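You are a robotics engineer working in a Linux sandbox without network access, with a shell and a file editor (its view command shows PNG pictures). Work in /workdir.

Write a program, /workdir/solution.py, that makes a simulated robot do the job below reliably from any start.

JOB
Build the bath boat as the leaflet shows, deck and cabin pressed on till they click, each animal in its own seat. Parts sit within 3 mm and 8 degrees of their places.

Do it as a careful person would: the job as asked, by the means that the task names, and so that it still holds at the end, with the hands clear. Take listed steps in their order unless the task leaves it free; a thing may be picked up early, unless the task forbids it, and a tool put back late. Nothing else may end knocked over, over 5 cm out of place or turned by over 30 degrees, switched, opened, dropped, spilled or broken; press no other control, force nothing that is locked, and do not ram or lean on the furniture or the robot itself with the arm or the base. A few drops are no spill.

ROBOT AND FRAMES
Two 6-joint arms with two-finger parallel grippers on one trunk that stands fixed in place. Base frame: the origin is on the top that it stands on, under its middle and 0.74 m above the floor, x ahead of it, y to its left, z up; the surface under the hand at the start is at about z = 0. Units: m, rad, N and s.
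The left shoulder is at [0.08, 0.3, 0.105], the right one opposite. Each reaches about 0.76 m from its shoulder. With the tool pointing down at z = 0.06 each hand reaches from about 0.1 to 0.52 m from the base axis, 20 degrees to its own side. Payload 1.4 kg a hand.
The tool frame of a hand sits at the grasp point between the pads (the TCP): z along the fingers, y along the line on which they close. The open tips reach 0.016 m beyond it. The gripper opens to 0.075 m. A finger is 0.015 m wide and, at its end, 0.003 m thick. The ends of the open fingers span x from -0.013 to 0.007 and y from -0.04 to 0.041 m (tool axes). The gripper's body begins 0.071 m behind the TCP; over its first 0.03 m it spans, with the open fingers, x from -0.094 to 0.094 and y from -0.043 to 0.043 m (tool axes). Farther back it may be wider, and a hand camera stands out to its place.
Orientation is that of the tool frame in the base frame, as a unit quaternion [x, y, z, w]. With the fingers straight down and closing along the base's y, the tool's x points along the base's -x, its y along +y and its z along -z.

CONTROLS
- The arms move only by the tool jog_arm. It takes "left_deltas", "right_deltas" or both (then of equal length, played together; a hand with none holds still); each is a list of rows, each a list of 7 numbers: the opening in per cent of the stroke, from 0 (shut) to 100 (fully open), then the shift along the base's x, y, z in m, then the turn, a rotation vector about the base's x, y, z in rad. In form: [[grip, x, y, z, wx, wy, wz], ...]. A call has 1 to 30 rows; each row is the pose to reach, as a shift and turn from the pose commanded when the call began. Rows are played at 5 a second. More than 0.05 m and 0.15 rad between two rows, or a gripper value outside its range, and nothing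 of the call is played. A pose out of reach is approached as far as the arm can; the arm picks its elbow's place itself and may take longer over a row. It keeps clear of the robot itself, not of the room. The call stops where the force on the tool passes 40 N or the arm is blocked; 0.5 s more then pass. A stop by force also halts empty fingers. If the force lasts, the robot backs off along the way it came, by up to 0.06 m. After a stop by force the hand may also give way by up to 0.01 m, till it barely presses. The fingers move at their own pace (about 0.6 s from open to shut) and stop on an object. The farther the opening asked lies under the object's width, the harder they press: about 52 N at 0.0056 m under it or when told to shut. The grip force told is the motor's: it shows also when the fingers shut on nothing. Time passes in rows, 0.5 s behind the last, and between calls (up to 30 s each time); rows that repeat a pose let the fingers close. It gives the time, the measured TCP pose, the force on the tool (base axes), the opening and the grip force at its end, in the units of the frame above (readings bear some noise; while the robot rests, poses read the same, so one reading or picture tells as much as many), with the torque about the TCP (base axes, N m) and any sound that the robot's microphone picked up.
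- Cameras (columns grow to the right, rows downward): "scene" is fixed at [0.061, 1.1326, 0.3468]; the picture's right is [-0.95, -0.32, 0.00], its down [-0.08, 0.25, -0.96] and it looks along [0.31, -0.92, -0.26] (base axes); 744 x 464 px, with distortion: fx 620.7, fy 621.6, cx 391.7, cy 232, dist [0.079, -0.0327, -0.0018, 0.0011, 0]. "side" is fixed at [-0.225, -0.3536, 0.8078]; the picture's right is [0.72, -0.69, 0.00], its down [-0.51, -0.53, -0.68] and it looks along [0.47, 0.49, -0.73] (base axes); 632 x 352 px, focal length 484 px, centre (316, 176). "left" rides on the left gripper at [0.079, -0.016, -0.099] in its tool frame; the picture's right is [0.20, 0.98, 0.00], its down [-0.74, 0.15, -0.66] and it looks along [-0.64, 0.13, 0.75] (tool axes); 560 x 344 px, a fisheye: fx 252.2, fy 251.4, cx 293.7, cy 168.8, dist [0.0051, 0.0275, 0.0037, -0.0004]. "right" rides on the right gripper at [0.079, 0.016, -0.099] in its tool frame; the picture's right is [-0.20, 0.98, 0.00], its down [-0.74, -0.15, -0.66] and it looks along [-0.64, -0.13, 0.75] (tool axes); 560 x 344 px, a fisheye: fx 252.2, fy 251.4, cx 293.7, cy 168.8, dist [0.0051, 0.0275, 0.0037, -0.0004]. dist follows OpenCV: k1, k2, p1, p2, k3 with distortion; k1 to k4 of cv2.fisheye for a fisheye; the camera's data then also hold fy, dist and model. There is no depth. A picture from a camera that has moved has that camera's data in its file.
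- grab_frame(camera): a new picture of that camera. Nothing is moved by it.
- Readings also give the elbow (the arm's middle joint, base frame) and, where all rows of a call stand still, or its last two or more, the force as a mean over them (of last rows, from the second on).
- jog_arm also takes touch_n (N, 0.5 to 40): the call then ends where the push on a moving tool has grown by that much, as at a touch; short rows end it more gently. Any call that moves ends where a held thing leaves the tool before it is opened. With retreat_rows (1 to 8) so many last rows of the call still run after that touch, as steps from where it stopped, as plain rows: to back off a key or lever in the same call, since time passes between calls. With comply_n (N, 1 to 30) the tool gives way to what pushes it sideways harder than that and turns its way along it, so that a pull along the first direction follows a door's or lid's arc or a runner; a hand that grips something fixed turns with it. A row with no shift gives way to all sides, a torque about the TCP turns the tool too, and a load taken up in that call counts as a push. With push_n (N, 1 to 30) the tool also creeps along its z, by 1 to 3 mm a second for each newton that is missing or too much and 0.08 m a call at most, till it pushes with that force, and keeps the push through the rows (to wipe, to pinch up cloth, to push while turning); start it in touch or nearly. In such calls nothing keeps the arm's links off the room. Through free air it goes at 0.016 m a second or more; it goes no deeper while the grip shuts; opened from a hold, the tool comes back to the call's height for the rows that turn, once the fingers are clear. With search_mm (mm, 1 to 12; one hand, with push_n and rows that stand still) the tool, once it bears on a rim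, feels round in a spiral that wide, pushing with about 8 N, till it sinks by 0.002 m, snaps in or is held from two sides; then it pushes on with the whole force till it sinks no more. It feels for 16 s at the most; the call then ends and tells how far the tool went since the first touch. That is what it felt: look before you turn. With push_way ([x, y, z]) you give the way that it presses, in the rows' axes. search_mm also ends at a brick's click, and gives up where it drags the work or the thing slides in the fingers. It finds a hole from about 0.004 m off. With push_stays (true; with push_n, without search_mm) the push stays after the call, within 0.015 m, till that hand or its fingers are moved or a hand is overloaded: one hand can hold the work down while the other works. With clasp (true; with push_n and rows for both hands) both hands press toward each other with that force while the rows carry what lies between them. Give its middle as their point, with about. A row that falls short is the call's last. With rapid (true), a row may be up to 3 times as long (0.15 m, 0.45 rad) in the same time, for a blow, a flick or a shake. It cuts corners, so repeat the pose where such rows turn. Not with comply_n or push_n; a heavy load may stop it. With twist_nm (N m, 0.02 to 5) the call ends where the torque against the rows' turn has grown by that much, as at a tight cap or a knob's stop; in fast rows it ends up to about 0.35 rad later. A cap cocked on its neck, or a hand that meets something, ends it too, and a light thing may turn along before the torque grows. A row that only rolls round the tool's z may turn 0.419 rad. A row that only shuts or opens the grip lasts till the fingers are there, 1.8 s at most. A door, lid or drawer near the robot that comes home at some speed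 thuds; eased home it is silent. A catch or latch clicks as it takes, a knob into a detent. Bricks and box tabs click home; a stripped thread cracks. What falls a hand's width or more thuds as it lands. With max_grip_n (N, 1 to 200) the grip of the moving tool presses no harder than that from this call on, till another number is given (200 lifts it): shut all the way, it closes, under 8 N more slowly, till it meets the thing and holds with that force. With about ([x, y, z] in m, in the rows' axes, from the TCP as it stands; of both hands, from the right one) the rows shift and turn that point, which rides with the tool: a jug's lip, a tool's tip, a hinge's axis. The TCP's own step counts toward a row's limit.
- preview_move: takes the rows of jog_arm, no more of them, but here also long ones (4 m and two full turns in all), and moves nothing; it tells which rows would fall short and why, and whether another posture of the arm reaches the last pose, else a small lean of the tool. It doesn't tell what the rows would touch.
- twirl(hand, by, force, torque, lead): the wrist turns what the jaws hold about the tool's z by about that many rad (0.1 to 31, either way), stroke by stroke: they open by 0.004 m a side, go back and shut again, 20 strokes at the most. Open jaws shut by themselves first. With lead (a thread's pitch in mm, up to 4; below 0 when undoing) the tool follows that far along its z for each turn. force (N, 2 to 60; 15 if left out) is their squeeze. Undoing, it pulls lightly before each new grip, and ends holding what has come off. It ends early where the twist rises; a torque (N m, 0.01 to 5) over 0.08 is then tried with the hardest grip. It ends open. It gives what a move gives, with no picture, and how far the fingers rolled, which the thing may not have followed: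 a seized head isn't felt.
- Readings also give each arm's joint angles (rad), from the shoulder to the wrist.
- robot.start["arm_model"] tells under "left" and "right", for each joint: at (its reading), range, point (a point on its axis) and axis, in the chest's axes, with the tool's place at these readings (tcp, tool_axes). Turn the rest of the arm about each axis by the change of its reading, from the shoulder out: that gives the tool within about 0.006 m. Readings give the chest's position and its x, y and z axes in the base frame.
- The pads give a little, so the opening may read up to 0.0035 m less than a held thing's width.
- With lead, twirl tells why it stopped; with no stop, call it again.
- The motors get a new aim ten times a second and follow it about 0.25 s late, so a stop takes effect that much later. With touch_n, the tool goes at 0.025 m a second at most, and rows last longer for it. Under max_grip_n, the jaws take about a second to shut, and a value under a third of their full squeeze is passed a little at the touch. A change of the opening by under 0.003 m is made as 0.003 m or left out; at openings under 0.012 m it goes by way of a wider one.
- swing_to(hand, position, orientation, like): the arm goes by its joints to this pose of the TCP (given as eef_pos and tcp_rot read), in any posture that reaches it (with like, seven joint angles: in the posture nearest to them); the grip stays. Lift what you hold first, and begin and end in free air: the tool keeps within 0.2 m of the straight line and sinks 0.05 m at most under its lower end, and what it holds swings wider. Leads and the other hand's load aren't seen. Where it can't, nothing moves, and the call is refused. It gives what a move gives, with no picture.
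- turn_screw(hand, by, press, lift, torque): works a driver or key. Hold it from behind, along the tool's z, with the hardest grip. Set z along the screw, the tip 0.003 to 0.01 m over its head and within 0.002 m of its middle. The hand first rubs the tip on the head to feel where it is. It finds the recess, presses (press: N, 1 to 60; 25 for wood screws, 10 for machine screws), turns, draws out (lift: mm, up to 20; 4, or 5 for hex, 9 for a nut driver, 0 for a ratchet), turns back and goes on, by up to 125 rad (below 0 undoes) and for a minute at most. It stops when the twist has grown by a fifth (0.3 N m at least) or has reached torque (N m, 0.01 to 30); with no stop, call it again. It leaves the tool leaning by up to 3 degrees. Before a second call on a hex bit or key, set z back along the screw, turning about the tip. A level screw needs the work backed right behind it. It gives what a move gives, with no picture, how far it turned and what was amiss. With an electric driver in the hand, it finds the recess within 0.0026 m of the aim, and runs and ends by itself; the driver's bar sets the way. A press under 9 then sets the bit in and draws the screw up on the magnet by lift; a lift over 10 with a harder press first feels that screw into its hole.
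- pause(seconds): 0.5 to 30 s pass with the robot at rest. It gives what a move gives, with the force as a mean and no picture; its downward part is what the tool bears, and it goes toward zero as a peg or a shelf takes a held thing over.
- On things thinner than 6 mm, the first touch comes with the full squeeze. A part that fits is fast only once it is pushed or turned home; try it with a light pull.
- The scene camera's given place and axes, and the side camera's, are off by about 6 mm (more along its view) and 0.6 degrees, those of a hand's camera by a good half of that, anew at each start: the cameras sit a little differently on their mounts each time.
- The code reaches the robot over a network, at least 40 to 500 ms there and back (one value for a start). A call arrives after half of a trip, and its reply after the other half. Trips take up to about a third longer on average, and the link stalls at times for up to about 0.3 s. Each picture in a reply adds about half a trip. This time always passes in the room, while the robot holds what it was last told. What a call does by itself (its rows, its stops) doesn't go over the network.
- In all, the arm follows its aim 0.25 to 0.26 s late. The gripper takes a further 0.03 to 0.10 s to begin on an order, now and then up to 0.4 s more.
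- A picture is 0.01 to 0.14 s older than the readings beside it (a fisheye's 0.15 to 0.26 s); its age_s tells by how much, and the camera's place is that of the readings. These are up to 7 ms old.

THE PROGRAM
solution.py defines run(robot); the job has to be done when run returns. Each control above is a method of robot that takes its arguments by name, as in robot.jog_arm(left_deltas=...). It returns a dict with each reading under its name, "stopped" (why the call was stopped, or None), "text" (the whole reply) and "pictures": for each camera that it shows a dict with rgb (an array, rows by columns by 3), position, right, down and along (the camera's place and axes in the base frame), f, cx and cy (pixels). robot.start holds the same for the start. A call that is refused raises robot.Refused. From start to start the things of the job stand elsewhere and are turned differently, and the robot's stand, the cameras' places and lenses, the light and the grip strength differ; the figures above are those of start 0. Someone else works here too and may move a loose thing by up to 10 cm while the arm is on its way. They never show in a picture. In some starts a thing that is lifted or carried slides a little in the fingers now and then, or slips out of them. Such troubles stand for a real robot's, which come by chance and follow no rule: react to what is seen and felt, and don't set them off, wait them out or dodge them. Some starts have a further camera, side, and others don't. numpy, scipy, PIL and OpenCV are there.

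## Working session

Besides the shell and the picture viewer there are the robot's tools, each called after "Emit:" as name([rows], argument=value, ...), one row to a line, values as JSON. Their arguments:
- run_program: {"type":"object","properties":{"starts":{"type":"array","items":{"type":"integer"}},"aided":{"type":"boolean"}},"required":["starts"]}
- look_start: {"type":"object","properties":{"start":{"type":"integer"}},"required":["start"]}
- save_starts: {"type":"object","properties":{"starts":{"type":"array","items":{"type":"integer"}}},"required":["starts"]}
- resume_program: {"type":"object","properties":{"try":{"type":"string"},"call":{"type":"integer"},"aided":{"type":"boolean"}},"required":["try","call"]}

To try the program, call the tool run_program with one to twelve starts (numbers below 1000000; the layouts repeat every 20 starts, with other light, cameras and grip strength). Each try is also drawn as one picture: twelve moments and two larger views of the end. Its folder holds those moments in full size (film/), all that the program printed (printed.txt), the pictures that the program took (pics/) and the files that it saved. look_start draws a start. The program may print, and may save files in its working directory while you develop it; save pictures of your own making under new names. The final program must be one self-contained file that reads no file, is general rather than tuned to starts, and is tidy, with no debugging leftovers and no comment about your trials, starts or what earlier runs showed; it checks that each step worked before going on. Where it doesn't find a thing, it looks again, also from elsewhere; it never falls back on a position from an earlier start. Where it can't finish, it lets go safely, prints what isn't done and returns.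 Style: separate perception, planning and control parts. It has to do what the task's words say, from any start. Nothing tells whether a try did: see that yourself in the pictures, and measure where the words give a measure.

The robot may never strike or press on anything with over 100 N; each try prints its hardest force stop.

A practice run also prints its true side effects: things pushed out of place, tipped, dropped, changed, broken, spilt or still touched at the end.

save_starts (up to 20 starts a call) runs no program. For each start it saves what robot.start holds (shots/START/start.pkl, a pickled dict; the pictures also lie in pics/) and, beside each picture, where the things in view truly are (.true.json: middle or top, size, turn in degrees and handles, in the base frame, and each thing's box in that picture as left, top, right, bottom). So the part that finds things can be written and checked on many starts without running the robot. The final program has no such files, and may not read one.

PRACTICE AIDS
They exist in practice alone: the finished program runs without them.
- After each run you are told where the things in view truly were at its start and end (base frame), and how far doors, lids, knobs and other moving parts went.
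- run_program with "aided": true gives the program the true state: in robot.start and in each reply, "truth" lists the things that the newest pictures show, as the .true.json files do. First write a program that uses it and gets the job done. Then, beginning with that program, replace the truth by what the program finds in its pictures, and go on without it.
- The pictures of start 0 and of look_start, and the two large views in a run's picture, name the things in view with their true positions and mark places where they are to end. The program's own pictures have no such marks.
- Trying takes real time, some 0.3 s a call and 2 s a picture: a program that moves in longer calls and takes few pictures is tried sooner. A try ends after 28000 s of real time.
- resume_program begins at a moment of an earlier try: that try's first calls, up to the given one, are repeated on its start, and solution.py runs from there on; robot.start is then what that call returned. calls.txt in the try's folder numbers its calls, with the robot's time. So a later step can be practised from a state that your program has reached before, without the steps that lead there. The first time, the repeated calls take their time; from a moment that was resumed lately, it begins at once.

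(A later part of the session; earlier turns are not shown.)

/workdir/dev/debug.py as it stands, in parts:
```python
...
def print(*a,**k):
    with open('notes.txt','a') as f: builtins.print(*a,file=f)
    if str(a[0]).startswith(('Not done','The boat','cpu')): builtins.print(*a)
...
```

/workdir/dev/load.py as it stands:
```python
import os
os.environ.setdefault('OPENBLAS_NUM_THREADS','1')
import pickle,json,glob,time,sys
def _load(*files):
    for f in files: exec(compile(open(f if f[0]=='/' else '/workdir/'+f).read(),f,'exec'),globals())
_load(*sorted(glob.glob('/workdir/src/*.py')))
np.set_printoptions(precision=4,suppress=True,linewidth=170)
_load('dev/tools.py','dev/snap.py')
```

```bash
cd /workdir/dev; python3 - <<'E'
import pickle
L=pickle.load(open('/workdir/runs/032_start163/log.pkl','rb'))
print(type(L),len(L))
for i in range(81,88):
    e=L[i]
    print('---',i,type(e))
    if isinstance(e,dict):
        for k,v in e.items():
            s=str(v)
            print('  ',k,s[:900].replace('\n',' | '))
    else:
        for v in e:
            print('  ',str(v)[:1200].replace('\n',' | '))
E
```

```text
<class 'list'> 735
--- 81 <class 'tuple'>
   82
   grab_frame
   {'camera': 'left'}
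   {'stopped': None, 'text': 'taken', 'taken': '', 'truth': [{'name': 'boat hull', 'centre': [0.398, 0.154, 0.02], 'size': [0.265, 0.092, 0.04], 'yaw': -135.0, 'tilt': 0, 'foot_top_z': [0.0, 0.04]}, {'name': 'ballast weight', 'centre': [0.39, 0.146, 0.012], 'size': [0.044, 0.018, 0.016], 'yaw': 45.0, 'tilt': 0, 'foot_top_z': [0.004, 0.02]}, {'name': 'paddle wheel', 'centre': [0.473, 0.23, 0.03], 'size': [0.044, 0.09, 0.044], 'yaw': -135.0, 'tilt': 0, 'foot_top_z': [0.008, 0.052]}, {'name': 'wheel hood', 'centre': [0.216, -0.045, 0.008], 'size': [0.052, 0.092, 0.016], 'yaw': 22.0, 'tilt': 0, 'foot_top_z': [0.0, 0.016]}, {'name': 'cabin roof', 'centre': [0.303, 0.27, 0.012], 'size': [0.068, 0.054, 0.024], 'yaw': 108.0, 'tilt': 0, 'foot_top_z': [0.0, 0.024]}, {'name': 'boat funnel', 'centre': [0.464, 0.008, 0.017], 'size': [0.018, 0.017, 0.034], 'yaw': -88.0, 'tilt': 0, 'foot_top_z': [0.0, 0.034]}, {'name': 'boat funnel', 'centre': [0.421, 0.031, 0.017], 'size': [0.018, 0.017, 0.034], 'yaw': 15.0, 'tilt': 0, 'foot_top_z': [0.0, 0.034]}, {'name': 'flag mast', 'centre': [0.217, 0.111, 0.034], 'size': [0.034, 0.017, 0.068], 'yaw': -112.0, 'tilt': 0, 'foot_top_z': [0.0, 0.068]}, {'name': 'to
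--- 82 <class 'tuple'>
   83
   jog_arm
   {'left_deltas': [[0.0, 0.0, 0.0, 0.0, 0.0, 0.0, 0.0]]}
   {'stopped': None, 'text': "time_s: 204.2\nleft_eef_pos: [0.6458, 0.2327, 0.0396]\nleft_tcp_rot: [0.367, 0.881, -0.084, 0.285]\nleft_wrist_force: [-2.6, 1.4, 3.2]\nleft_mean force: [-5.02, 0.94, 1.05]\nleft_wrist_torque: [-0.07, 0.26, -0.07]\nleft_width: 0.051\nleft_grip_force: 50.2\nleft_joint angles: [0.063, 1.08, 0.0, 0.585, 0.963, 1.236, -0.637]\nleft_elbow: [0.3121, 0.2838, 0.2292]\nright_eef_pos: [0.2743, -0.3006, 0.1507]\nright_tcp_rot: [-0.029, 0.985, 0.006, 0.171]\nright_wrist_force: [0.3, 0.6, -0.1]\nright_mean force: [-0.03, 0.23, -0.25]\nright_wrist_torque: [-0.02, -0.03, 0.02]\nright_width: 0.0751\nright_grip_force: 0.1\nright_joint angles: [-0.009, -0.365, 0.0, 2.018, 1.147, 1.546, -0.063]\nright_elbow: [-0.014, -0.2988, 0.3519]\nleft joints allow a turn about the tool's z of: [1.396, -0.349]\nchest position: [-0.0001, -0.0, 0.1048]\nchest axes: [[1.0, 0.0, 0.0], [0.0, 1.0, 0.0], [0.0, 0.0, 1.0]]", 'time_s': 204.2, 'left_eef_pos': [0.6458, 0.2327, 0.0396], 'left_tcp_rot': [0.367, 0.881, -0.084, 0.285], 'left_wrist_force': [-2.6, 1.4, 3.2], 'left_mean force': [-5.02, 0.94, 1.05], 'left_wrist_torque': [-0.07, 0.26, -0.07], 'left_width': 0.051, 'left_grip_force': 50.2, 'l
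--- 83 <class 'tuple'>
   84
   jog_arm
   {'left_deltas': [[0.0, 0.00017581413553668934, 0.0008413218205713113, 0.005098628413122919, -0.001021504868220079, -0.006607117589029376, -0.0017629645905300009], [0.0, 0.00030345996944591835, 0.0016858671309209206, 0.01019440637821134, -0.002011289676071235, -0.013224042248665904, -0.0035272290502307603]]}
   {'stopped': None, 'text': "time_s: 205.4\nleft_eef_pos: [0.6456, 0.2331, 0.0406]\nleft_tcp_rot: [0.367, 0.882, -0.085, 0.284]\nleft_wrist_force: [-4.7, -0.3, -1.2]\nleft_wrist_torque: [-0.03, -0.02, -0.01]\nleft_width: 0.051\nleft_grip_force: 50.2\nleft_joint angles: [0.063, 1.084, 0.0, 0.576, 0.974, 1.236, -0.639]\nleft_elbow: [0.3132, 0.2839, 0.2289]\nright_eef_pos: [0.2743, -0.3006, 0.1507]\nright_tcp_rot: [-0.029, 0.985, 0.006, 0.171]\nright_wrist_force: [0.5, 0.5, -0.9]\nright_wrist_torque: [0.0, -0.02, 0.01]\nright_width: 0.0751\nright_grip_force: 0.0\nright_joint angles: [-0.009, -0.365, 0.0, 2.018, 1.147, 1.546, -0.063]\nright_elbow: [-0.014, -0.2988, 0.3519]\nleft joints allow a turn about the tool's z of: [1.396, -0.349]\nchest position: [-0.0001, -0.0, 0.1048]\nchest axes: [[1.0, 0.0, 0.0], [0.0, 1.0, 0.0], [0.0, 0.0, 1.0]]", 'time_s': 205.4, 'left_eef_pos': [0.6456, 0.2331, 0.0406], 'left_tcp_rot': [0.367, 0.882, -0.085, 0.284], 'left_wrist_force': [-4.7, -0.3, -1.2], 'left_wrist_torque': [-0.03, -0.02, -0.01], 'left_width': 0.051, 'left_grip_force': 50.2, 'left_joint angles': [0.063, 1.084, 0.0, 0.576, 0.974, 1.236, -0.639], 'left_elbow': [0.3132, 0.2839, 0.2289], 'rig
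--- 84 <class 'tuple'>
   85
   jog_arm
   {'left_deltas': [[0.0, -0.0012751699975414033, 0.00045560694895660503, -0.010070274104008237, 0.0024830517616828114, 0.02139675035771488, -0.00126911745860115], [0.0, -0.0012585099179059922, 0.0004160838877246831, -0.005255880227064608, 0.002476724369528328, 0.021388479131806602, -0.0012693751723135422], [0.0, -0.0012577678623015842, 0.00037425502564603086, -2.876851535243974e-05, 0.002469638277254377, 0.02137622119385181, -0.0012696534911123061], [0.0, -0.0012908726390958858, 0.000334627196388132, 0.005187527210902154, 0.0024621679215234673, 0.021357961947701974, -0.0012699285593162795], [0.0, -0.0014947496873697341, 0.00030607310608743443, 0.010354518462255408, 0.0024529241331267227, 0.021312053268749336, -0.0012701887840443058], [0.0, -0.0014947496873697341, 0.00030607310608743443, 0.010354518462255408, 0.0024529241331267227, 0.021312053268749336, -0.0012701887840443058]]}
   {'stopped': 'stopped in row 6 (left hand): the force on the tool passed its limit at 40 N (the readings are from after the stop); the commanded pose is now the measured one', 'text': "time_s: 207.7\nleft_eef_pos: [0.66, 0.2329, 0.0718]\nleft_tcp_rot: [0.37, 0.868, -0.071, 0.324]\nleft_wrist_force: [-2.5, 0.2, 0.2]\nleft_wrist_torque: [0.03, 0.0, 0.01]\nleft_width: 0.051\nleft_grip_force: 50.5\nleft_joint angles: [0.061, 1.075, 0.0, 0.499, 0.97, 1.234, -0.641]\nleft_elbow: [0.312, 0.2841, 0.2311]\nright_eef_pos: [0.2743, -0.3005, 0.1507]\nright_tcp_rot: [-0.029, 0.985, 0.006, 0.171]\nright_wrist_force: [-0.3, 0.7, 0.8]\nright_wrist_torque: [0.02, 0.02, -0.01]\nright_width: 0.0751\nright_grip_force: 0.1\nright_joint angles: [-0.009, -0.365, 0.0, 2.018, 1.147, 1.546, -0.063]\nright_elbow: [-0.014, -0.2988, 0.3519]\nleft joints allow a turn about the tool's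 z of: [1.396, -0.175]\nchest position: [-0.0001, -0.0, 0.1048]\nchest axes: [[1.0, 0.0, 0.0001], [0.0, 1.0, 0.0], [-0.0001, 0.0, 1.0]]\nstops so far: 1, the hardest at 40 N\nstopped in row 6 (left hand): the force on the tool passed its limit at 40 N (the readings are from after the stop); the commanded pose is now the measured one"
--- 85 <class 'tuple'>
   86
   jog_arm
   {'right_deltas': [[100.0, 0.0011443333596776184, -0.0006338320120880536, 0.0006087100250718458, -0.0035804822073598782, -0.006068599726319165, -0.001274637563775975], [100.0, 0.002285609911757247, -0.0012676476213270282, 0.0012282043059533287, -0.007153189025815305, -0.012137225250369588, -0.0025707882629389367]]}
   {'stopped': None, 'text': "time_s: 208.8\nleft_eef_pos: [0.6601, 0.2329, 0.062]\nleft_tcp_rot: [0.37, 0.87, -0.074, 0.317]\nleft_wrist_force: [6.9, -0.9, -0.1]\nleft_wrist_torque: [0.03, 0.0, 0.0]\nleft_width: 0.051\nleft_grip_force: 50.1\nleft_joint angles: [0.061, 1.098, 0.0, 0.487, 0.974, 1.234, -0.641]\nleft_elbow: [0.3151, 0.2843, 0.2248]\nright_eef_pos: [0.2744, -0.3008, 0.1507]\nright_tcp_rot: [-0.028, 0.985, 0.006, 0.172]\nright_wrist_force: [-0.3, -0.3, 0.0]\nright_wrist_torque: [0.03, 0.01, -0.01]\nright_width: 0.0751\nright_grip_force: 0.1\nright_joint angles: [-0.009, -0.365, 0.0, 2.018, 1.147, 1.546, -0.063]\nright_elbow: [-0.014, -0.2988, 0.3519]\nright joints allow a turn about the tool's z of: [2.269, -2.094]\nchest position: [-0.0001, -0.0, 0.1048]\nchest axes: [[1.0, 0.0, 0.0], [0.0, 1.0, 0.0], [0.0, 0.0, 1.0]]\nstops so far: 1, the hardest at 40 N", 'time_s': 208.8, 'left_eef_pos': [0.6601, 0.2329, 0.062], 'left_tcp_rot': [0.37, 0.87, -0.074, 0.317], 'left_wrist_force': [6.9, -0.9, -0.1], 'left_wrist_torque': [0.03, 0.0, 0.0], 'left_width': 0.051, 'left_grip_force': 50.1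, 'left_joint angles': [0.061, 1.098, 0.0, 0.487, 0.974, 1.234, -0.641], 'left_elbow': [0.3151
--- 86 <class 'tuple'>
   87
   jog_arm
   {'left_deltas': [[0.0, -0.012392744710967185, -0.0036381141376857495, 0.036828254686333994, 0.004282144170455934, -0.02168524913679034, -0.022309541777174757], [0.0, -0.027111340599964895, -0.0046872291661010645, 0.06907833004718295, 0.0014034177822868986, -0.03449882279777901, -0.033938167965437735], [0.0, -0.04394793876152647, -0.005528767477942648, 0.10004848007743153, -0.0014105423737893771, -0.04736226454173264, -0.04557350373148063], [0.0, -0.049837238563773645, -0.011653655421734466, 0.10149597798977822, -0.007402974947842329, -0.04434649638042849, -0.02391115417358284], [0.0, -0.059018552093091814, -0.01804675713361445, 0.10114258968793888, -0.009525269933831912, -0.03592114842791655, -0.02117109557075564], [0.0, -0.06921522570530714, -0.024087441835614176, 0.10003655743169265, -0.01151279362228999, -0.027590938599057337, -0.01839149413860286], [0.0, -0.08038696840551263, -0.029737708085307346, 0.09816518515807784, -0.013368328685825026, -0.019358596013028178, -0.015572668618594724], [0.0, -0.09249023971544268, -0.03496188411622228, 0.09551803647071266, -0.015094712610255029, -0.011226791722641833, -0.012714969990589554], [0.0, -0.10547845130176692, -0.03972679632987397, 0.
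   {'stopped': None, 'text': "time_s: 213.5\nleft_eef_pos: [0.4279, 0.175, 0.113]\nleft_tcp_rot: [0.362, 0.877, -0.086, 0.305]\nleft_wrist_force: [3.7, -0.3, 0.5]\nleft_wrist_torque: [0.02, 0.05, -0.06]\nleft_width: 0.051\nleft_grip_force: 50.1\nleft_joint angles: [0.276, 0.054, 0.0, 1.899, 0.581, 1.34, -0.435]\nleft_elbow: [0.093, 0.2909, 0.3691]\nright_eef_pos: [0.2744, -0.3008, 0.1508]\nright_tcp_rot: [-0.028, 0.985, 0.006, 0.172]\nright_wrist_force: [0.1, 0.9, 1.4]\nright_wrist_torque: [0.03, 0.01, 0.0]\nright_width: 0.0751\nright_grip_force: 0.0\nright_joint angles: [-0.009, -0.365, 0.0, 2.018, 1.147, 1.546, -0.063]\nright_elbow: [-0.014, -0.2988, 0.3519]\nleft joints allow a turn about the tool's z of: [1.571, -2.618]\nchest position: [-0.0001, -0.0, 0.1048]\nchest axes: [[1.0, 0.0, 0.0], [0.0, 1.0, 0.0], [0.0, 0.0, 1.0]]\nstops so far: 1, the hardest at 40 N", 'time_s': 213.5, 'left_eef_pos': [0.4279, 0.175, 0.113], 'left_tcp_rot': [0.362, 0.877, -0.086, 0.305], 'left_wrist_force': [3.7, -0.3, 0.5], 'left_wrist_torque': [0.02, 0.05, -0.06], 'left_width': 0.051, 'left_grip_force': 50.1, 'left_joint angles': [0.276, 0.054, 0.0, 1.899, 0.581, 1.34, -0.435], 'left_elbow': [0.093, 0
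--- 87 <class 'tuple'>
   88
   grab_frame
   {'camera': 'left'}
   {'stopped': None, 'text': 'taken', 'taken': '', 'truth': [{'name': 'boat hull', 'centre': [0.398, 0.154, 0.02], 'size': [0.265, 0.092, 0.04], 'yaw': -135.0, 'tilt': 0, 'foot_top_z': [0.0, 0.04]}, {'name': 'ballast weight', 'centre': [0.39, 0.146, 0.012], 'size': [0.044, 0.018, 0.016], 'yaw': 45.0, 'tilt': 0, 'foot_top_z': [0.004, 0.02]}, {'name': 'paddle wheel', 'centre': [0.473, 0.23, 0.03], 'size': [0.044, 0.09, 0.044], 'yaw': -135.0, 'tilt': 0, 'foot_top_z': [0.008, 0.052]}, {'name': 'wheel hood', 'centre': [0.216, -0.045, 0.008], 'size': [0.052, 0.092, 0.016], 'yaw': 22.0, 'tilt': 0, 'foot_top_z': [0.0, 0.016]}, {'name': 'cabin roof', 'centre': [0.303, 0.27, 0.012], 'size': [0.068, 0.054, 0.024], 'yaw': 108.0, 'tilt': 0, 'foot_top_z': [0.0, 0.024]}, {'name': 'boat funnel', 'centre': [0.464, 0.008, 0.017], 'size': [0.018, 0.017, 0.034], 'yaw': -88.0, 'tilt': 0, 'foot_top_z': [0.0, 0.034]}, {'name': 'boat funnel', 'centre': [0.421, 0.031, 0.017], 'size': [0.018, 0.017, 0.034], 'yaw': 15.0, 'tilt': 0, 'foot_top_z': [0.0, 0.034]}, {'name': 'flag mast', 'centre': [0.217, 0.111, 0.034], 'size': [0.034, 0.017, 0.068], 'yaw': -112.0, 'tilt': 0, 'foot_top_z': [0.0, 0.068]}, {'name': 'to
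```

Emit:
run_program(starts=[200,201,202,203,204,205])

```text
start 200: the program ran to its end; ended at 1193 s after 606 calls; force stops 0; side effects: none; picture: runs/034_start200/film.png
truly, at the start (base frame, m): boat hull middle [0.333, 0.373, 0.02], turned 91.0 degrees; ballast weight middle [0.497, 0.14, 0.008], turned 137.0 degrees; paddle wheel middle [0.303, 0.645, 0.022], turned -134.0 degrees; wheel hood middle [0.299, -0.211, 0.008], turned 70.0 degrees; cabin roof middle [0.13, 0.501, 0.012], turned -113.0 degrees; boat funnel middle [0.415, 0.322, 0.017], turned -146.0 degrees; boat funnel middle [0.244, 0.216, 0.017], turned 137.0 degrees; flag mast middle [0.14, 0.248, 0.034], turned 21.0 degrees; toy lifebuoy middle [0.445, 0.228, 0.005], turned 14.0 degrees; toy lion middle [0.367, 0.022, 0.026], turned 24.0 degrees; toy giraffe middle [0.371, 0.17, 0.035], turned -10.0 degrees; toy fox middle [0.434, -0.014, 0.027], turned 153.0 degrees; boat deck middle [0.476, 0.501, 0.013], turned -92.0 degrees; boat cabin middle [0.462, -0.08, 0.017], turned 89.0 degrees; boat leaflet middle [0.66, 0.348, 0.133], turned -90.0 degrees
truly, at the end (base frame, m): boat hull middle [0.242, 0.009, 0.02], turned -84.0 degrees; paddle wheel middle [0.23, 0.116, 0.03], turned 95.0 degrees; wheel hood middle [0.231, 0.116, 0.053], turned 95.0 degrees; cabin roof middle [0.237, 0.048, 0.085], turned 95.0 degrees; boat funnel middle [0.235, 0.07, 0.102], turned 149.0 degrees; boat funnel middle [0.239, 0.026, 0.102], turned 73.0 degrees; flag mast middle [0.236, 0.056, 0.119], turned -84.0 degrees; toy lifebuoy middle [0.253, -0.096, 0.05], turned -39.0 degrees; toy lion middle [0.248, -0.054, 0.071], turned -88.0 degrees; toy giraffe middle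 [0.266, -0.012, 0.08], turned -85.0 degrees; toy fox middle [0.223, -0.017, 0.072], turned -82.0 degrees; boat deck middle [0.242, 0.01, 0.048], turned -84.0 degrees; boat cabin middle [0.238, 0.048, 0.062], turned 95.0 degrees
At the ballast: the ballast doesn't go in.
At the mast: the mast lies otherwise than planned for.
The boat is built.

start 201: the program ran to its end; ended at 1093 s after 567 calls; force stops 0; side effects: none; picture: runs/034_start201/film.png
truly, at the start (base frame, m): boat hull middle [0.331, -0.112, 0.02], turned -45.0 degrees; ballast weight middle [0.529, -0.089, 0.008], turned -106.0 degrees; paddle wheel middle [0.109, -0.049, 0.022], turned -33.0 degrees; wheel hood middle [0.506, -0.292, 0.008], turned 61.0 degrees; cabin roof middle [0.124, -0.171, 0.012], turned 108.0 degrees; boat funnel middle [0.701, -0.123, 0.017], turned -94.0 degrees; boat funnel middle [0.536, -0.205, 0.017], turned 84.0 degrees; flag mast middle [0.243, -0.144, 0.034], turned -120.0 degrees; toy lifebuoy middle [0.194, -0.229, 0.005], turned 129.0 degrees; toy lion middle [0.613, -0.288, 0.026], turned -46.0 degrees; toy giraffe middle [0.428, -0.094, 0.035], turned 112.0 degrees; toy fox middle [0.299, -0.282, 0.027], turned -2.0 degrees; boat deck middle [0.278, 0.119, 0.013], turned -44.0 degrees; boat cabin middle [0.484, -0.434, 0.017], turned -104.0 degrees; boat leaflet middle [0.558, 0.094, 0.133], turned -46.0 degrees
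truly, at the end (base frame, m): boat hull middle [0.351, -0.129, 0.02], turned 136.0 degrees; ballast weight middle [0.343, -0.122, 0.012], turned 136.0 degrees; paddle wheel middle [0.428, -0.203, 0.03], turned -44.0 degrees; wheel hood middle [0.428, -0.203, 0.053], turned 137.0 degrees; cabin roof middle [0.379, -0.156, 0.085], turned 137.0 degrees; boat funnel middle [0.363, -0.141, 0.102], turned -95.0 degrees; boat funnel middle [0.395, -0.171, 0.102], turned 93.0 degrees; flag mast middle [0.385, -0.161, 0.119], turned 137.0 degrees; toy lifebuoy middle [0.273, -0.057, 0.05], turned -178.0 degrees; toy lion middle [0.305, -0.086, 0.071], turned 137.0 degrees; toy giraffe middle [0.318, -0.129, 0.08], turned 136.0 degrees; toy fox middle [0.348, -0.097, 0.072], turned 134.0 degrees; boat deck middle [0.351, -0.13, 0.048], turned 137.0 degrees; boat cabin middle [0.379, -0.156, 0.062], turned -43.0 degrees; boat leaflet middle [0.558, 0.094, 0.133], turned -46.0 degrees
At the giraffe: the giraffe isn't seen where it was.
The boat is built.

start 202: the program ran to its end; ended at 1299 s after 587 calls; force stops 0; side effects: none; picture: runs/034_start202/film.png
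truly, at the start (base frame, m): boat hull middle [0.404, 0.106, 0.02], turned -137.0 degrees; ballast weight middle [0.405, -0.226, 0.008], turned 57.0 degrees; paddle wheel middle [0.553, 0.272, 0.022], turned -70.0 degrees; wheel hood middle [0.167, -0.088, 0.008], turned -40.0 degrees; cabin roof middle [0.336, 0.412, 0.012], turned 22.0 degrees; boat funnel middle [0.263, 0.24, 0.017], turned -4.0 degrees; boat funnel middle [0.33, -0.263, 0.017], turned -159.0 degrees; flag mast middle [0.344, 0.196, 0.034], turned -164.0 degrees; toy lifebuoy middle [0.383, 0.34, 0.005], turned 139.0 degrees; toy lion middle [0.166, 0.098, 0.026], turned -119.0 degrees; toy giraffe middle [0.207, -0.004, 0.035], turned 135.0 degrees; toy fox middle [0.186, 0.155, 0.027], turned 176.0 degrees; boat deck middle [0.627, 0.15, 0.013], turned -134.0 degrees; boat cabin middle [0.438, -0.062, 0.017], turned 83.0 degrees; boat leaflet middle [0.658, -0.079, 0.133], turned -133.0 degrees
truly, at the end (base frame, m): boat hull middle [0.32, -0.048, 0.02], turned 75.0 degrees; ballast weight middle [0.322, -0.037, 0.012], turned 75.0 degrees; paddle wheel middle [0.291, -0.152, 0.03], turned -105.0 degrees; wheel hood middle [0.292, -0.151, 0.053], turned -105.0 degrees; cabin roof middle [0.31, -0.084, 0.085], turned -106.0 degrees; boat funnel middle [0.316, -0.063, 0.102], turned -55.0 degrees; boat funnel middle [0.304, -0.105, 0.102], turned -127.0 degrees; flag mast middle [0.308, -0.092, 0.119], turned 75.0 degrees; toy lifebuoy middle [0.348, 0.055, 0.05], turned 0.0 degrees; toy lion middle [0.337, 0.014, 0.071], turned 75.0 degrees; toy giraffe middle [0.306, -0.019, 0.08], turned 75.0 degrees; toy fox middle [0.347, -0.029, 0.072], turned 71.0 degrees; boat deck middle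 [0.32, -0.048, 0.048], turned 75.0 degrees; boat cabin middle [0.31, -0.085, 0.062], turned 75.0 degrees
At the roof: the roof isn't seen where it was.
At the lifebuoy: the lifebuoy has slipped out.
The boat is built.

start 203: the program ran to its end; ended at 1013 s after 539 calls; force stops 0; side effects: none; picture: runs/034_start203/film.png
truly, at the start (base frame, m): boat hull middle [0.394, 0.159, 0.02], turned -135.0 degrees; ballast weight middle [0.337, -0.009, 0.008], turned 22.0 degrees; paddle wheel middle [0.412, 0.343, 0.022], turned 143.0 degrees; wheel hood middle [0.216, -0.045, 0.008], turned 22.0 degrees; cabin roof middle [0.303, 0.27, 0.012], turned 108.0 degrees; boat funnel middle [0.464, 0.008, 0.017], turned -88.0 degrees; boat funnel middle [0.421, 0.031, 0.017], turned 15.0 degrees; flag mast middle [0.217, 0.111, 0.034], turned -112.0 degrees; toy lifebuoy middle [0.589, 0.392, 0.005], turned -26.0 degrees; toy lion middle [0.029, -0.161, 0.026], turned -112.0 degrees; toy giraffe middle [0.288, -0.158, 0.035], turned -113.0 degrees; toy fox middle [0.23, 0.232, 0.027], turned -176.0 degrees; boat deck middle [0.613, 0.209, 0.013], turned -135.0 degrees; boat cabin middle [0.125, 0.1, 0.017], turned 1.0 degrees; boat leaflet middle [0.601, -0.033, 0.133], turned -135.0 degrees
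truly, at the end (base frame, m): boat hull middle [0.39, 0.166, 0.02], turned -143.0 degrees; ballast weight middle [0.382, 0.16, 0.013], turned 38.0 degrees; paddle wheel middle [0.476, 0.231, 0.03], turned -143.0 degrees; wheel hood middle [0.476, 0.23, 0.053], turned 37.0 degrees; cabin roof middle [0.421, 0.189, 0.085], turned -143.0 degrees; boat funnel middle [0.404, 0.176, 0.102], turned -48.0 degrees; boat funnel middle [0.439, 0.203, 0.102], turned 27.0 degrees; flag mast middle [0.428, 0.194, 0.119], turned -143.0 degrees; toy lifebuoy middle [0.305, 0.102, 0.05], turned -68.0 degrees; toy lion middle [0.34, 0.127, 0.071], turned -144.0 degrees; toy giraffe middle [0.384, 0.134, 0.08], turned -141.0 degrees; toy fox middle [0.358, 0.168, 0.072], turned -144.0 degrees; boat deck middle [0.391, 0.166, 0.048], turned -143.0 degrees; boat cabin middle [0.421, 0.189, 0.062], turned 37.0 degrees
At the ballast: the ballast isn't seen where it was.
At the ballast: the ballast has slipped out.
At the deck: a pose is out of reach.
At the lion: the fingers missed the lion.
At the giraffe: the giraffe doesn't sit right.
At the giraffe: the giraffe lies otherwise than planned for.
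The boat is built.

start 204: the program ran to its end; ended at 1359 s after 586 calls; force stops 0; side effects: none; picture: runs/034_start204/film.png
truly, at the start (base frame, m): boat hull middle [0.377, 0.138, 0.02], turned -131.0 degrees; ballast weight middle [0.254, 0.252, 0.008], turned -139.0 degrees; paddle wheel middle [0.537, 0.391, 0.022], turned -84.0 degrees; wheel hood middle [0.204, 0.028, 0.008], turned 59.0 degrees; cabin roof middle [0.344, 0.403, 0.012], turned 134.0 degrees; boat funnel middle [0.263, 0.189, 0.017], turned 62.0 degrees; boat funnel middle [0.105, -0.124, 0.017], turned 48.0 degrees; flag mast middle [0.447, 0.308, 0.034], turned -141.0 degrees; toy lifebuoy middle [0.37, 0.322, 0.005], turned 106.0 degrees; toy lion middle [0.311, -0.195, 0.026], turned -113.0 degrees; toy giraffe middle [0.087, 0.108, 0.035], turned 62.0 degrees; toy fox middle [0.257, -0.132, 0.027], turned -19.0 degrees; boat deck middle [0.613, 0.209, 0.013], turned -135.0 degrees; boat cabin middle [0.29, -0.062, 0.017], turned -153.0 degrees; boat leaflet middle [0.612, -0.02, 0.133], turned -135.0 degrees
truly, at the end (base frame, m): boat hull middle [0.362, 0.148, 0.02], turned 93.0 degrees; ballast weight middle [0.362, 0.158, 0.012], turned 94.0 degrees; paddle wheel middle [0.368, 0.041, 0.03], turned 93.0 degrees; wheel hood middle [0.369, 0.041, 0.053], turned 93.0 degrees; cabin roof middle [0.365, 0.11, 0.085], turned 93.0 degrees; boat funnel middle [0.363, 0.132, 0.102], turned 60.0 degrees; boat funnel middle [0.366, 0.088, 0.102], turned 98.0 degrees; flag mast middle [0.366, 0.102, 0.119], turned 94.0 degrees; toy lifebuoy middle [0.355, 0.254, 0.05], turned 94.0 degrees; toy lion middle [0.358, 0.211, 0.071], turned 94.0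 degrees; toy giraffe middle [0.339, 0.171, 0.08], turned 94.0 degrees; toy fox middle [0.382, 0.173, 0.072], turned 89.0 degrees; boat deck middle [0.362, 0.147, 0.048], turned 94.0 degrees; boat cabin middle [0.365, 0.109, 0.062], turned 93.0 degrees
At the aft funnel: the aft funnel doesn't sit right.
The boat is built.

start 205: the program ran to its end; ended at 969 s after 472 calls; force stops 0; side effects: none; picture: runs/034_start205/film.png
truly, at the start (base frame, m): boat hull middle [0.259, 0.146, 0.02], turned -43.0 degrees; ballast weight middle [0.303, -0.117, 0.008], turned -96.0 degrees; paddle wheel middle [0.267, 0.489, 0.022], turned -116.0 degrees; wheel hood middle [0.173, -0.188, 0.008], turned -44.0 degrees; cabin roof middle [0.505, 0.173, 0.012], turned 121.0 degrees; boat funnel middle [0.389, 0.238, 0.017], turned 62.0 degrees; boat funnel middle [0.226, 0.036, 0.017], turned -17.0 degrees; flag mast middle [0.034, -0.143, 0.034], turned 25.0 degrees; toy lifebuoy middle [0.348, 0.204, 0.005], turned 97.0 degrees; toy lion middle [0.41, 0.187, 0.026], turned 104.0 degrees; toy giraffe middle [0.47, 0.078, 0.035], turned 178.0 degrees; toy fox middle [0.086, -0.024, 0.027], turned 84.0 degrees; boat deck middle [0.589, 0.36, 0.013], turned -16.0 degrees; boat cabin middle [0.174, -0.05, 0.017], turned 11.0 degrees; boat leaflet middle [0.616, -0.026, 0.133], turned -132.0 degrees
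truly, at the end (base frame, m): boat hull middle [0.32, 0.35, 0.02], turned -121.0 degrees; ballast weight middle [0.315, 0.342, 0.012], turned 59.0 degrees; paddle wheel middle [0.375, 0.442, 0.03], turned -121.0 degrees; wheel hood middle [0.374, 0.443, 0.053], turned 60.0 degrees; cabin roof middle [0.339, 0.383, 0.085], turned -121.0 degrees; boat funnel middle [0.35, 0.402, 0.102], turned 91.0 degrees; boat funnel middle [0.328, 0.364, 0.102], turned 54.0 degrees; flag mast middle [0.343, 0.39, 0.119], turned -121.0 degrees; toy lifebuoy middle [0.265, 0.258, 0.05], turned 104.0 degrees; toy lion middle [0.288, 0.296, 0.071], turned -121.0 degrees; toy giraffe middle [0.326, 0.319, 0.08], turned -121.0 degrees; toy fox middle [0.289, 0.34, 0.072], turned -124.0 degrees; boat deck middle [0.32, 0.351, 0.048], turned -121.0 degrees; boat cabin middle [0.339, 0.383, 0.062], turned 59.0 degrees
At the hood: the hood isn't seen where it was.
The boat is built.
```

```bash
cd /workdir/runs/034_start203; ls | head -20; cat printed.txt; ls film | head -20; cat /workdir/dev/chk.py | head -50
```

```text
calls.txt
film
film.png
pics
printed.txt
solution.py
At the ballast: the ballast isn't seen where it was.
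At the ballast: the ballast has slipped out.
At the deck: a pose is out of reach.
At the lion: the fingers missed the lion.
At the giraffe: the giraffe doesn't sit right.
At the giraffe: the giraffe lies otherwise than planned for.
The boat is built.
00_0s.png
01_66s.png
02_94s.png
03_143s.png
04_177s.png
05_252s.png
06_320s.png
07_446s.png
08_556s.png
09_768s.png
10_899s.png
11_1013s.png
# chk.py BATCH : true final errors of each part against the hull, from the aided log, and the setbacks
from load import *
import collections,re
for d in sorted(glob.glob('/workdir/runs/%s*'%sys.argv[1])):
    if not os.path.exists(d+'/notes.txt'): continue
    lines=[l.strip() for l in open(d+'/notes.txt') if l.startswith(('At the','The ','Not done','cpu'))]
    print(os.path.basename(d),'|',' '.join('%s%s'%(l,'x%d'%c if c>1 else '') for l,c in collections.Counter(lines).items()))
```

View /workdir/runs/034_start203/film.png

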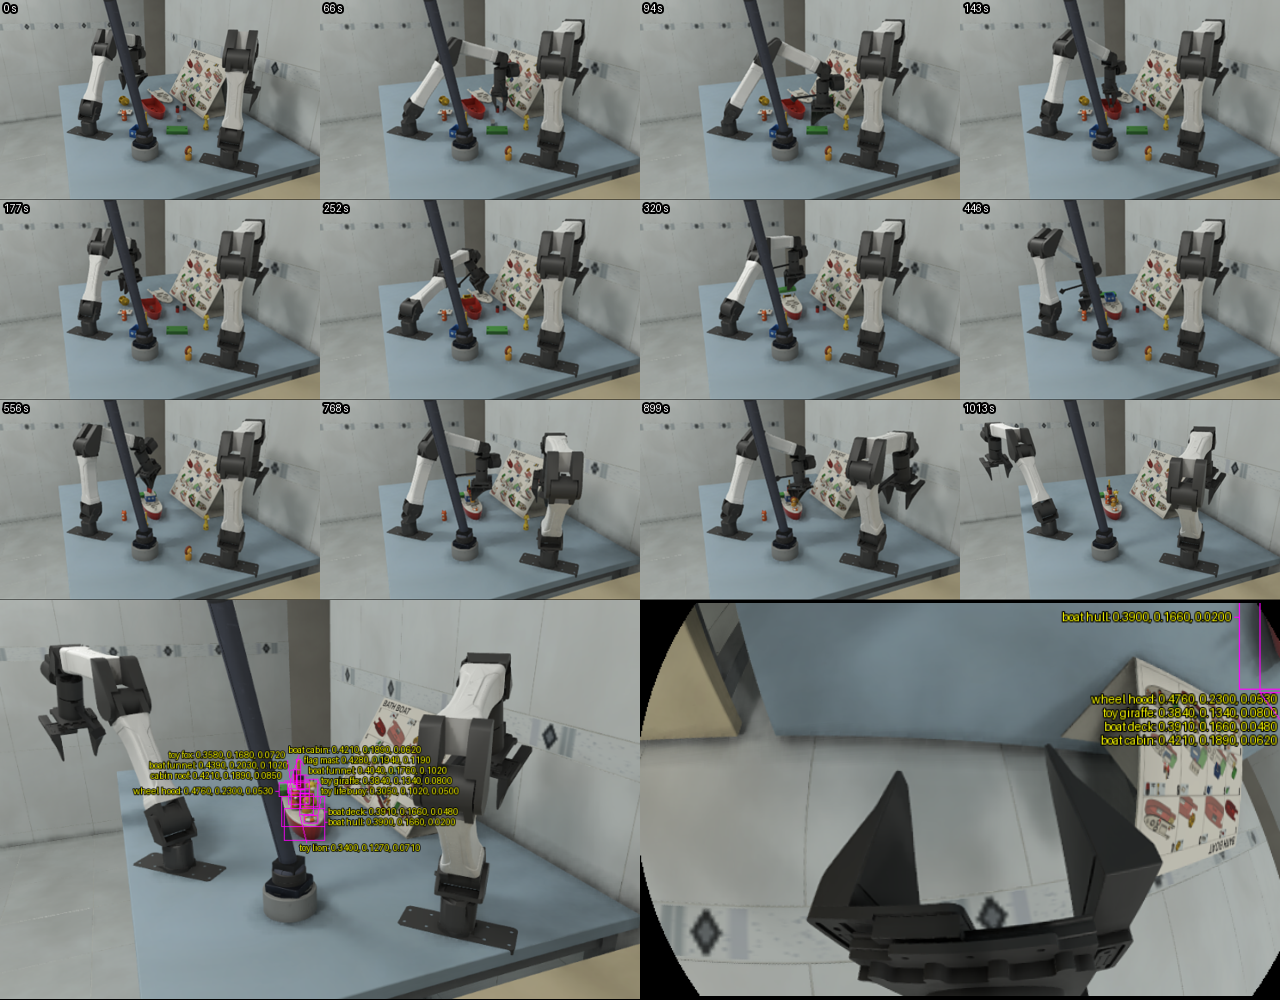

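```bash
cd /workdir; cat src/26_job.py | head -120
```

```text
# ======================================================================================
# Models: the job
# ======================================================================================

ROUND = 0


@dataclasses.dataclass(eq=False)
class Design:
    """A part as the leaflet shows it. Lengths are in mm."""

    name: str
    mesh: Mesh
    base: str = None  # the part that takes it
    seat: tuple = (0, 0, 0)  # where it sits on that part
    entry: float = 0  # how far over its seat it meets that part, if it is out of line
    turns: int = 1  # in how many ways it can be turned in its seat
    clicks: bool = False
    rolls: bool = False  # whether it is a wheel on an axle along its y

    @property
    def figure(self):
        """Whether it has to face one way in a round seat that doesn't guide it."""
        return self.turns == 1 and self.base is not None and not self.clicks


FUNNEL = funnel_mesh()
STEPS = [
    Design("hull", hull_mesh()),
    Design("ballast", ballast_mesh(), "hull", (9.1, 0, 4.1), 6, 2),
    Design("wheel", wheel_mesh(), "hull", (-107.6, 0, 7.1), 13, 2, rolls=True),
    Design("deck", deck_mesh(), "hull", (0, 0, 35), 5, clicks=True),
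    Design("hood", hood_mesh(), "deck", (-107.1, 0, 9.3), 14, 2),
    Design("cabin", cabin_mesh(), "deck", (-38.2, 0, 9.3), 10, 2, clicks=True),
    Design("roof", roof_mesh(), "cabin", (0, 0, 26.8), 6.6, 2),
    Design("aft funnel", FUNNEL, "roof", (-22.1, 0, 10.8), 12.4, ROUND),
    Design("fore funnel", FUNNEL, "roof", (22.1, 0, 10.8), 12.4, ROUND),
    Design("mast", mast_mesh(), "roof", (0, 0, 10.8), 12.4),
    Design("lifebuoy", lifebuoy_mesh(), "deck", (107, 0, 9.3), 16, ROUND),
    Design("lion", lion_mesh(), "deck", (*SEATS["lion"], 9.3), 6.7),
    Design("giraffe", giraffe_mesh(), "deck", (*SEATS["giraffe"], 9.3), 6.7),
    Design("fox", fox_mesh(), "deck", (*SEATS["fox"], 9.3), 6.7),
]
LEAFLET = Design("leaflet", leaflet_mesh())
```

```bash
cd /workdir/dev; cat > judge.py <<'E'
# judge.py < text : end poses against the hull; each line "START: <the 'truly, at the end' list>"
import re,sys,math
W={'ballast weight':(10,0,12,180),'paddle wheel':(-107.5,0,30,180),'wheel hood':(-107,0,53,180),'cabin roof':(-38,0,85,180),
   'flag mast':(-46.5,0,119,360),'toy lifebuoy':(106.5,0,50,0),'toy lion':(63.5,0,71,360),'toy giraffe':(24.5,21.5,80,360),
   'toy fox':(25,-21.5,72,360),'boat deck':(0,0,48,360),'boat cabin':(-38,0,62,180),'boat funnel':(-38,0,102,0)}
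for line in sys.stdin:
    if ':' not in line: continue
    tag,rest=line.split(':',1)
    T=[(m[0].strip(),[1e3*float(v) for v in m[1].split(',')],float(m[2])) for m in re.findall(r'([a-z ]+) middle \[([^\]]+)\], turned (-?[\d.]+)',rest)]
    h=next(t for t in T if t[0]=='boat hull'); c,s=math.cos(math.radians(h[2])),math.sin(math.radians(h[2]))
    worst=[];seen=[]
    for n,p,a in T:
        if n not in W: continue
        dx,dy=p[0]-h[1][0],p[1]-h[1][1]; x,y=c*dx+s*dy,-s*dx+c*dy; w=W[n]
        wx=w[0]+(math.copysign(22,x-w[0]) if n=='boat funnel' else 0)
        e=math.dist((x,y,p[2]),(wx,w[1],w[2])); t=abs((a-h[2]+w[3]/2)%w[3]-w[3]/2) if w[3] else 0
        worst.append((e,t,n));seen.append(n)
    a=max(worst);b=max(worst,key=lambda w:w[1])
    print(tag,'n=%d'%len(seen),'missing',set(W)-set(seen),'worst %.1f mm (%s), %.0f deg (%s)'%(a[0],a[2],b[1],b[2]))
E
python3 judge.py <<'E'
200: boat hull middle [0.242, 0.009, 0.02], turned -84.0 degrees; paddle wheel middle [0.23, 0.116, 0.03], turned 95.0 degrees; wheel hood middle [0.231, 0.116, 0.053], turned 95.0 degrees; cabin roof middle [0.237, 0.048, 0.085], turned 95.0 degrees; boat funnel middle [0.235, 0.07, 0.102], turned 149.0 degrees; boat funnel middle [0.239, 0.026, 0.102], turned 73.0 degrees; flag mast middle [0.236, 0.056, 0.119], turned -84.0 degrees; toy lifebuoy middle [0.253, -0.096, 0.05], turned -39.0 degrees; toy lion middle [0.248, -0.054, 0.071], turned -88.0 degrees; toy giraffe middle [0.266, -0.012, 0.08], turned -85.0 degrees; toy fox middle [0.223, -0.017, 0.072], turned -82.0 degrees; boat deck middle [0.242, 0.01, 0.048], turned -84.0 degrees; boat cabin middle [0.238, 0.048, 0.062], turned 95.0 degrees
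201: boat hull middle [0.351, -0.129, 0.02], turned 136.0 degrees; ballast weight middle [0.343, -0.122, 0.012], turned 136.0 degrees; paddle wheel middle [0.428, -0.203, 0.03], turned -44.0 degrees; wheel hood middle [0.428, -0.203, 0.053], turned 137.0 degrees; cabin roof middle [0.379, -0.156, 0.085], turned 137.0 degrees; boat funnel middle [0.363, -0.141, 0.102], turned -95.0 degrees; boat funnel middle [0.395, -0.171, 0.102], turned 93.0 degrees; flag mast middle [0.385, -0.161, 0.119], turned 137.0 degrees; toy lifebuoy middle [0.273, -0.057, 0.05], turned -178.0 degrees; toy lion middle [0.305, -0.086, 0.071], turned 137.0 degrees; toy giraffe middle [0.318, -0.129, 0.08], turned 136.0 degrees; toy fox middle [0.348, -0.097, 0.072], turned 134.0 degrees; boat deck middle [0.351, -0.13, 0.048], turned 137.0 degrees; boat cabin middle [0.379, -0.156, 0.062], turned -43.0 degrees
202: boat hull middle [0.32, -0.048, 0.02], turned 75.0 degrees; ballast weight middle [0.322, -0.037, 0.012], turned 75.0 degrees; paddle wheel middle [0.291, -0.152, 0.03], turned -105.0 degrees; wheel hood middle [0.292, -0.151, 0.053], turned -105.0 degrees; cabin roof middle [0.31, -0.084, 0.085], turned -106.0 degrees; boat funnel middle [0.316, -0.063, 0.102], turned -55.0 degrees; boat funnel middle [0.304, -0.105, 0.102], turned -127.0 degrees; flag mast middle [0.308, -0.092, 0.119], turned 75.0 degrees; toy lifebuoy middle [0.348, 0.055, 0.05], turned 0.0 degrees; toy lion middle [0.337, 0.014, 0.071], turned 75.0 degrees; toy giraffe middle [0.306, -0.019, 0.08], turned 75.0 degrees; toy fox middle [0.347, -0.029, 0.072], turned 71.0 degrees; boat deck middle [0.32, -0.048, 0.048], turned 75.0 degrees; boat cabin middle [0.31, -0.085, 0.062], turned 75.0 degrees
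203: boat hull middle [0.39, 0.166, 0.02], turned -143.0 degrees; ballast weight middle [0.382, 0.16, 0.013], turned 38.0 degrees; paddle wheel middle [0.476, 0.231, 0.03], turned -143.0 degrees; wheel hood middle [0.476, 0.23, 0.053], turned 37.0 degrees; cabin roof middle [0.421, 0.189, 0.085], turned -143.0 degrees; boat funnel middle [0.404, 0.176, 0.102], turned -48.0 degrees; boat funnel middle [0.439, 0.203, 0.102], turned 27.0 degrees; flag mast middle [0.428, 0.194, 0.119], turned -143.0 degrees; toy lifebuoy middle [0.305, 0.102, 0.05], turned -68.0 degrees; toy lion middle [0.34, 0.127, 0.071], turned -144.0 degrees; toy giraffe middle [0.384, 0.134, 0.08], turned -141.0 degrees; toy fox middle [0.358, 0.168, 0.072], turned -144.0 degrees; boat deck middle [0.391, 0.166, 0.048], turned -143.0 degrees; boat cabin middle [0.421, 0.189, 0.062], turned 37.0 degrees
204: boat hull middle [0.362, 0.148, 0.02], turned 93.0 degrees; ballast weight middle [0.362, 0.158, 0.012], turned 94.0 degrees; paddle wheel middle [0.368, 0.041, 0.03], turned 93.0 degrees; wheel hood middle [0.369, 0.041, 0.053], turned 93.0 degrees; cabin roof middle [0.365, 0.11, 0.085], turned 93.0 degrees; boat funnel middle [0.363, 0.132, 0.102], turned 60.0 degrees; boat funnel middle [0.366, 0.088, 0.102], turned 98.0 degrees; flag mast middle [0.366, 0.102, 0.119], turned 94.0 degrees; toy lifebuoy middle [0.355, 0.254, 0.05], turned 94.0 degrees; toy lion middle [0.358, 0.211, 0.071], turned 94.0 degrees; toy giraffe middle [0.339, 0.171, 0.08], turned 94.0 degrees; toy fox middle [0.382, 0.173, 0.072], turned 89.0 degrees; boat deck middle [0.362, 0.147, 0.048], turned 94.0 degrees; boat cabin middle [0.365, 0.109, 0.062], turned 93.0 degrees
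205: boat hull middle [0.32, 0.35, 0.02], turned -121.0 degrees; ballast weight middle [0.315, 0.342, 0.012], turned 59.0 degrees; paddle wheel middle [0.375, 0.442, 0.03], turned -121.0 degrees; wheel hood middle [0.374, 0.443, 0.053], turned 60.0 degrees; cabin roof middle [0.339, 0.383, 0.085], turned -121.0 degrees; boat funnel middle [0.35, 0.402, 0.102], turned 91.0 degrees; boat funnel middle [0.328, 0.364, 0.102], turned 54.0 degrees; flag mast middle [0.343, 0.39, 0.119], turned -121.0 degrees; toy lifebuoy middle [0.265, 0.258, 0.05], turned 104.0 degrees; toy lion middle [0.288, 0.296, 0.071], turned -121.0 degrees; toy giraffe middle [0.326, 0.319, 0.08], turned -121.0 degrees; toy fox middle [0.289, 0.34, 0.072], turned -124.0 degrees; boat deck middle [0.32, 0.351, 0.048], turned -121.0 degrees; boat cabin middle [0.339, 0.383, 0.062], turned 59.0 degrees
E
```

```text
200 n=12 missing {'ballast weight'} worst 1.7 mm (boat funnel), 4 deg (toy lion)
201 n=13 missing set() worst 2.4 mm (toy lifebuoy), 2 deg (toy fox)
202 n=13 missing set() worst 1.5 mm (ballast weight), 4 deg (toy fox)
203 n=13 missing set() worst 1.4 mm (boat funnel), 2 deg (toy giraffe)
204 n=13 missing set() worst 1.6 mm (flag mast), 4 deg (toy fox)
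205 n=13 missing set() worst 1.7 mm (wheel hood), 3 deg (toy fox)
```

```bash
cd /workdir; grep -n -A14 "def lifebuoy_mesh" src/22_shapes.py; grep -n -A32 "def deck_mesh" src/22_shapes.py; ls runs/034_start200/pics | head -80 | tr '\n' ' '
```

```text
75:def lifebuoy_mesh():
76-    stripes = np.where(np.arange(24) // 3 % 2, WHITE, ORANGE)
77-    return Mesh([placed(torus(10.8, 5, stripes), np.eye(3), (0, 0, 5))])
78-
79-
80-def animal(paint, neck, head, eye):
81-    return [lathe([(11.8, 0), (11.8, 19.5)] + neck, paint, sides=24),
82-            ball((0, 0, head), 12.05, paint)] + [ball(np.multiply(eye, (1, s, 1)), 1.4, BLACK, 6)
83-                                                 for s in BOTH]
84-
85-
86-def lion_mesh():
87-    return Mesh(animal(OCHRE, [(7.75, 26.5)], 35.7, (10.5, 4.9, 39.6))
88-                + [ball((10, 0, 32.7), (3.5, 5, 3.8), WHITE, 10), ball((13.2, 0, 34.8), 1.7, BLACK, 6),
89-                   placed(torus(12.5, 5, BROWN, 16, 8), rot_y(np.pi / 2), (-2, 0, 35.7))])
23:def deck_mesh():
24-    side = [(25, 45.9), (48, 44.6), (68, 42), (88, 37.1), (107, 29.1), (122, 19.4), (132.9, 7.1)]
25-    seat = [(15.3, 9.3), (15.3, 16), (12.6, 16), (12.6, 9.3)]
26-    return Mesh([prism(mirrored([(-78.9, 34.1), (-133, 34.1), (-133, 45.8)] + side), 5, 9.3, WHITE),
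27-                 prism(centred(51.6, 39.4, -38.2), 9.3, 19.2, WHITE),
28-                 lathe([(4.8, 9.3), (4.8, 25.3)], WHITE, (107, 0, 0), 16)]
29-                + [lathe([(2.9, 9.3), (2.9, 23.2)], WHITE, (-107.1, s * 40, 0), 12) for s in BOTH]
30-                + [lathe(seat, WHITE, (x, y, 0), 24, True) for x, y in SEATS.values()],
31-                vague=[prism(inset(mirrored([(-78.9, 45.8)] + side), 5), 0, 5, WHITE)])
32-
33-
34-def ballast_mesh():
35-    outline = centred(43.2, 17)
36-    return Mesh([loft([at_height(outline, 0), at_height(outline, 15.8)], np.array([[MIRROR, MIRROR, STEEL]]).T)])
37-
38-
39-def wheel_mesh():
40-    half = [(2.9, 44.6), (2.9, 36.8), (5.9, 36.8), (5.9, 21), (22.8, 21), (22.8, 18)]
41-    ends = [lathe([(r, s * y) for r, y in half], YELLOW, sides=28) for s in BOTH]
42-    paddles = lathe([(20, -18), (20, 18)], YELLOW)
43-    return Mesh([upended(end, (0, 0, 22.5)) for end in ends], [upended(paddles, (0, 0, 22.5))])
44-
45-
46-def hood_mesh():
47-    return Mesh([prism(centred(51.8, 91.9), 0, 15.6, GREEN)])
48-
49-
50-def cabin_mesh():
51-    holes = [((x, s * 23, 19.6), (x, s * 24.2, 19.6)) for x in (-17, 0, 17) for s in BOTH]
52-    holes += [((s * 29, y, 19.6), (s * 30.2, y, 19.6)) for y in (-10, 10) for s in BOTH]
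53-    return Mesh([hollow(centred(59.8, 47.8), centred(53.6, 41.6), 0, 33.4, BLUE)]
54-                + [rod(*ends, (5.9, 5.9), GLASS, 12) for ends in holes])
55-
000_left.json 000_left.png 000_right.json 000_right.png 000_scene.json 000_scene.png 000_side.json 000_side.png 004_left.json 004_left.png 008_left.json 008_left.png 011_left.json 011_left.png 017_left.json 017_left.png 019_left.json 019_left.png 022_left.json 022_left.png 026_left.json 026_left.png 030_left.json 030_left.png 040_left.json 040_left.png 044_left.json 044_left.png 047_left.json 047_left.png 049_left.json 049_left.png 053_left.json 053_left.png 057_left.json 057_left.png 059_left.json 059_left.png 062_left.json 062_left.png 064_left.json 064_left.png 067_left.json 067_left.png 069_left.json 069_left.png 073_left.json 073_left.png 075_left.json 075_left.png 078_left.json 078_left.png 080_left.json 080_left.png 082_left.json 082_left.png 085_left.json 085_left.png 088_left.json 088_left.png 092_right.json 092_right.png 093_left.json 093_left.png 095_left.json 095_left.png 097_left.json 097_left.png 100_left.json 100_left.png 102_left.json 102_left.png 105_left.json 105_left.png 108_left.json 108_left.png 110_left.json 110_left.png 112_left.json 112_left.png 
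```

```bash
cd /workdir/runs/034_start200; python3 - <<'E'
import glob,cv2,numpy as np
fs=[f for f in sorted(glob.glob('pics/*_left.png')) if 85<=int(f[5:8])<=175]
fs=fs[::3][:12]
ims=[]
for f in fs:
    im=cv2.imread(f)[:, 100:460]; cv2.putText(im,f[5:8],(5,20),0,0.7,(0,255,255),2); ims.append(im)
while len(ims)%4: ims.append(np.zeros_like(ims[0]))
cv2.imwrite('/workdir/dev/v/a.png',np.vstack([np.hstack(ims[i:i+4]) for i in range(0,len(ims),4)]))
E
```

```text
(no output)
```

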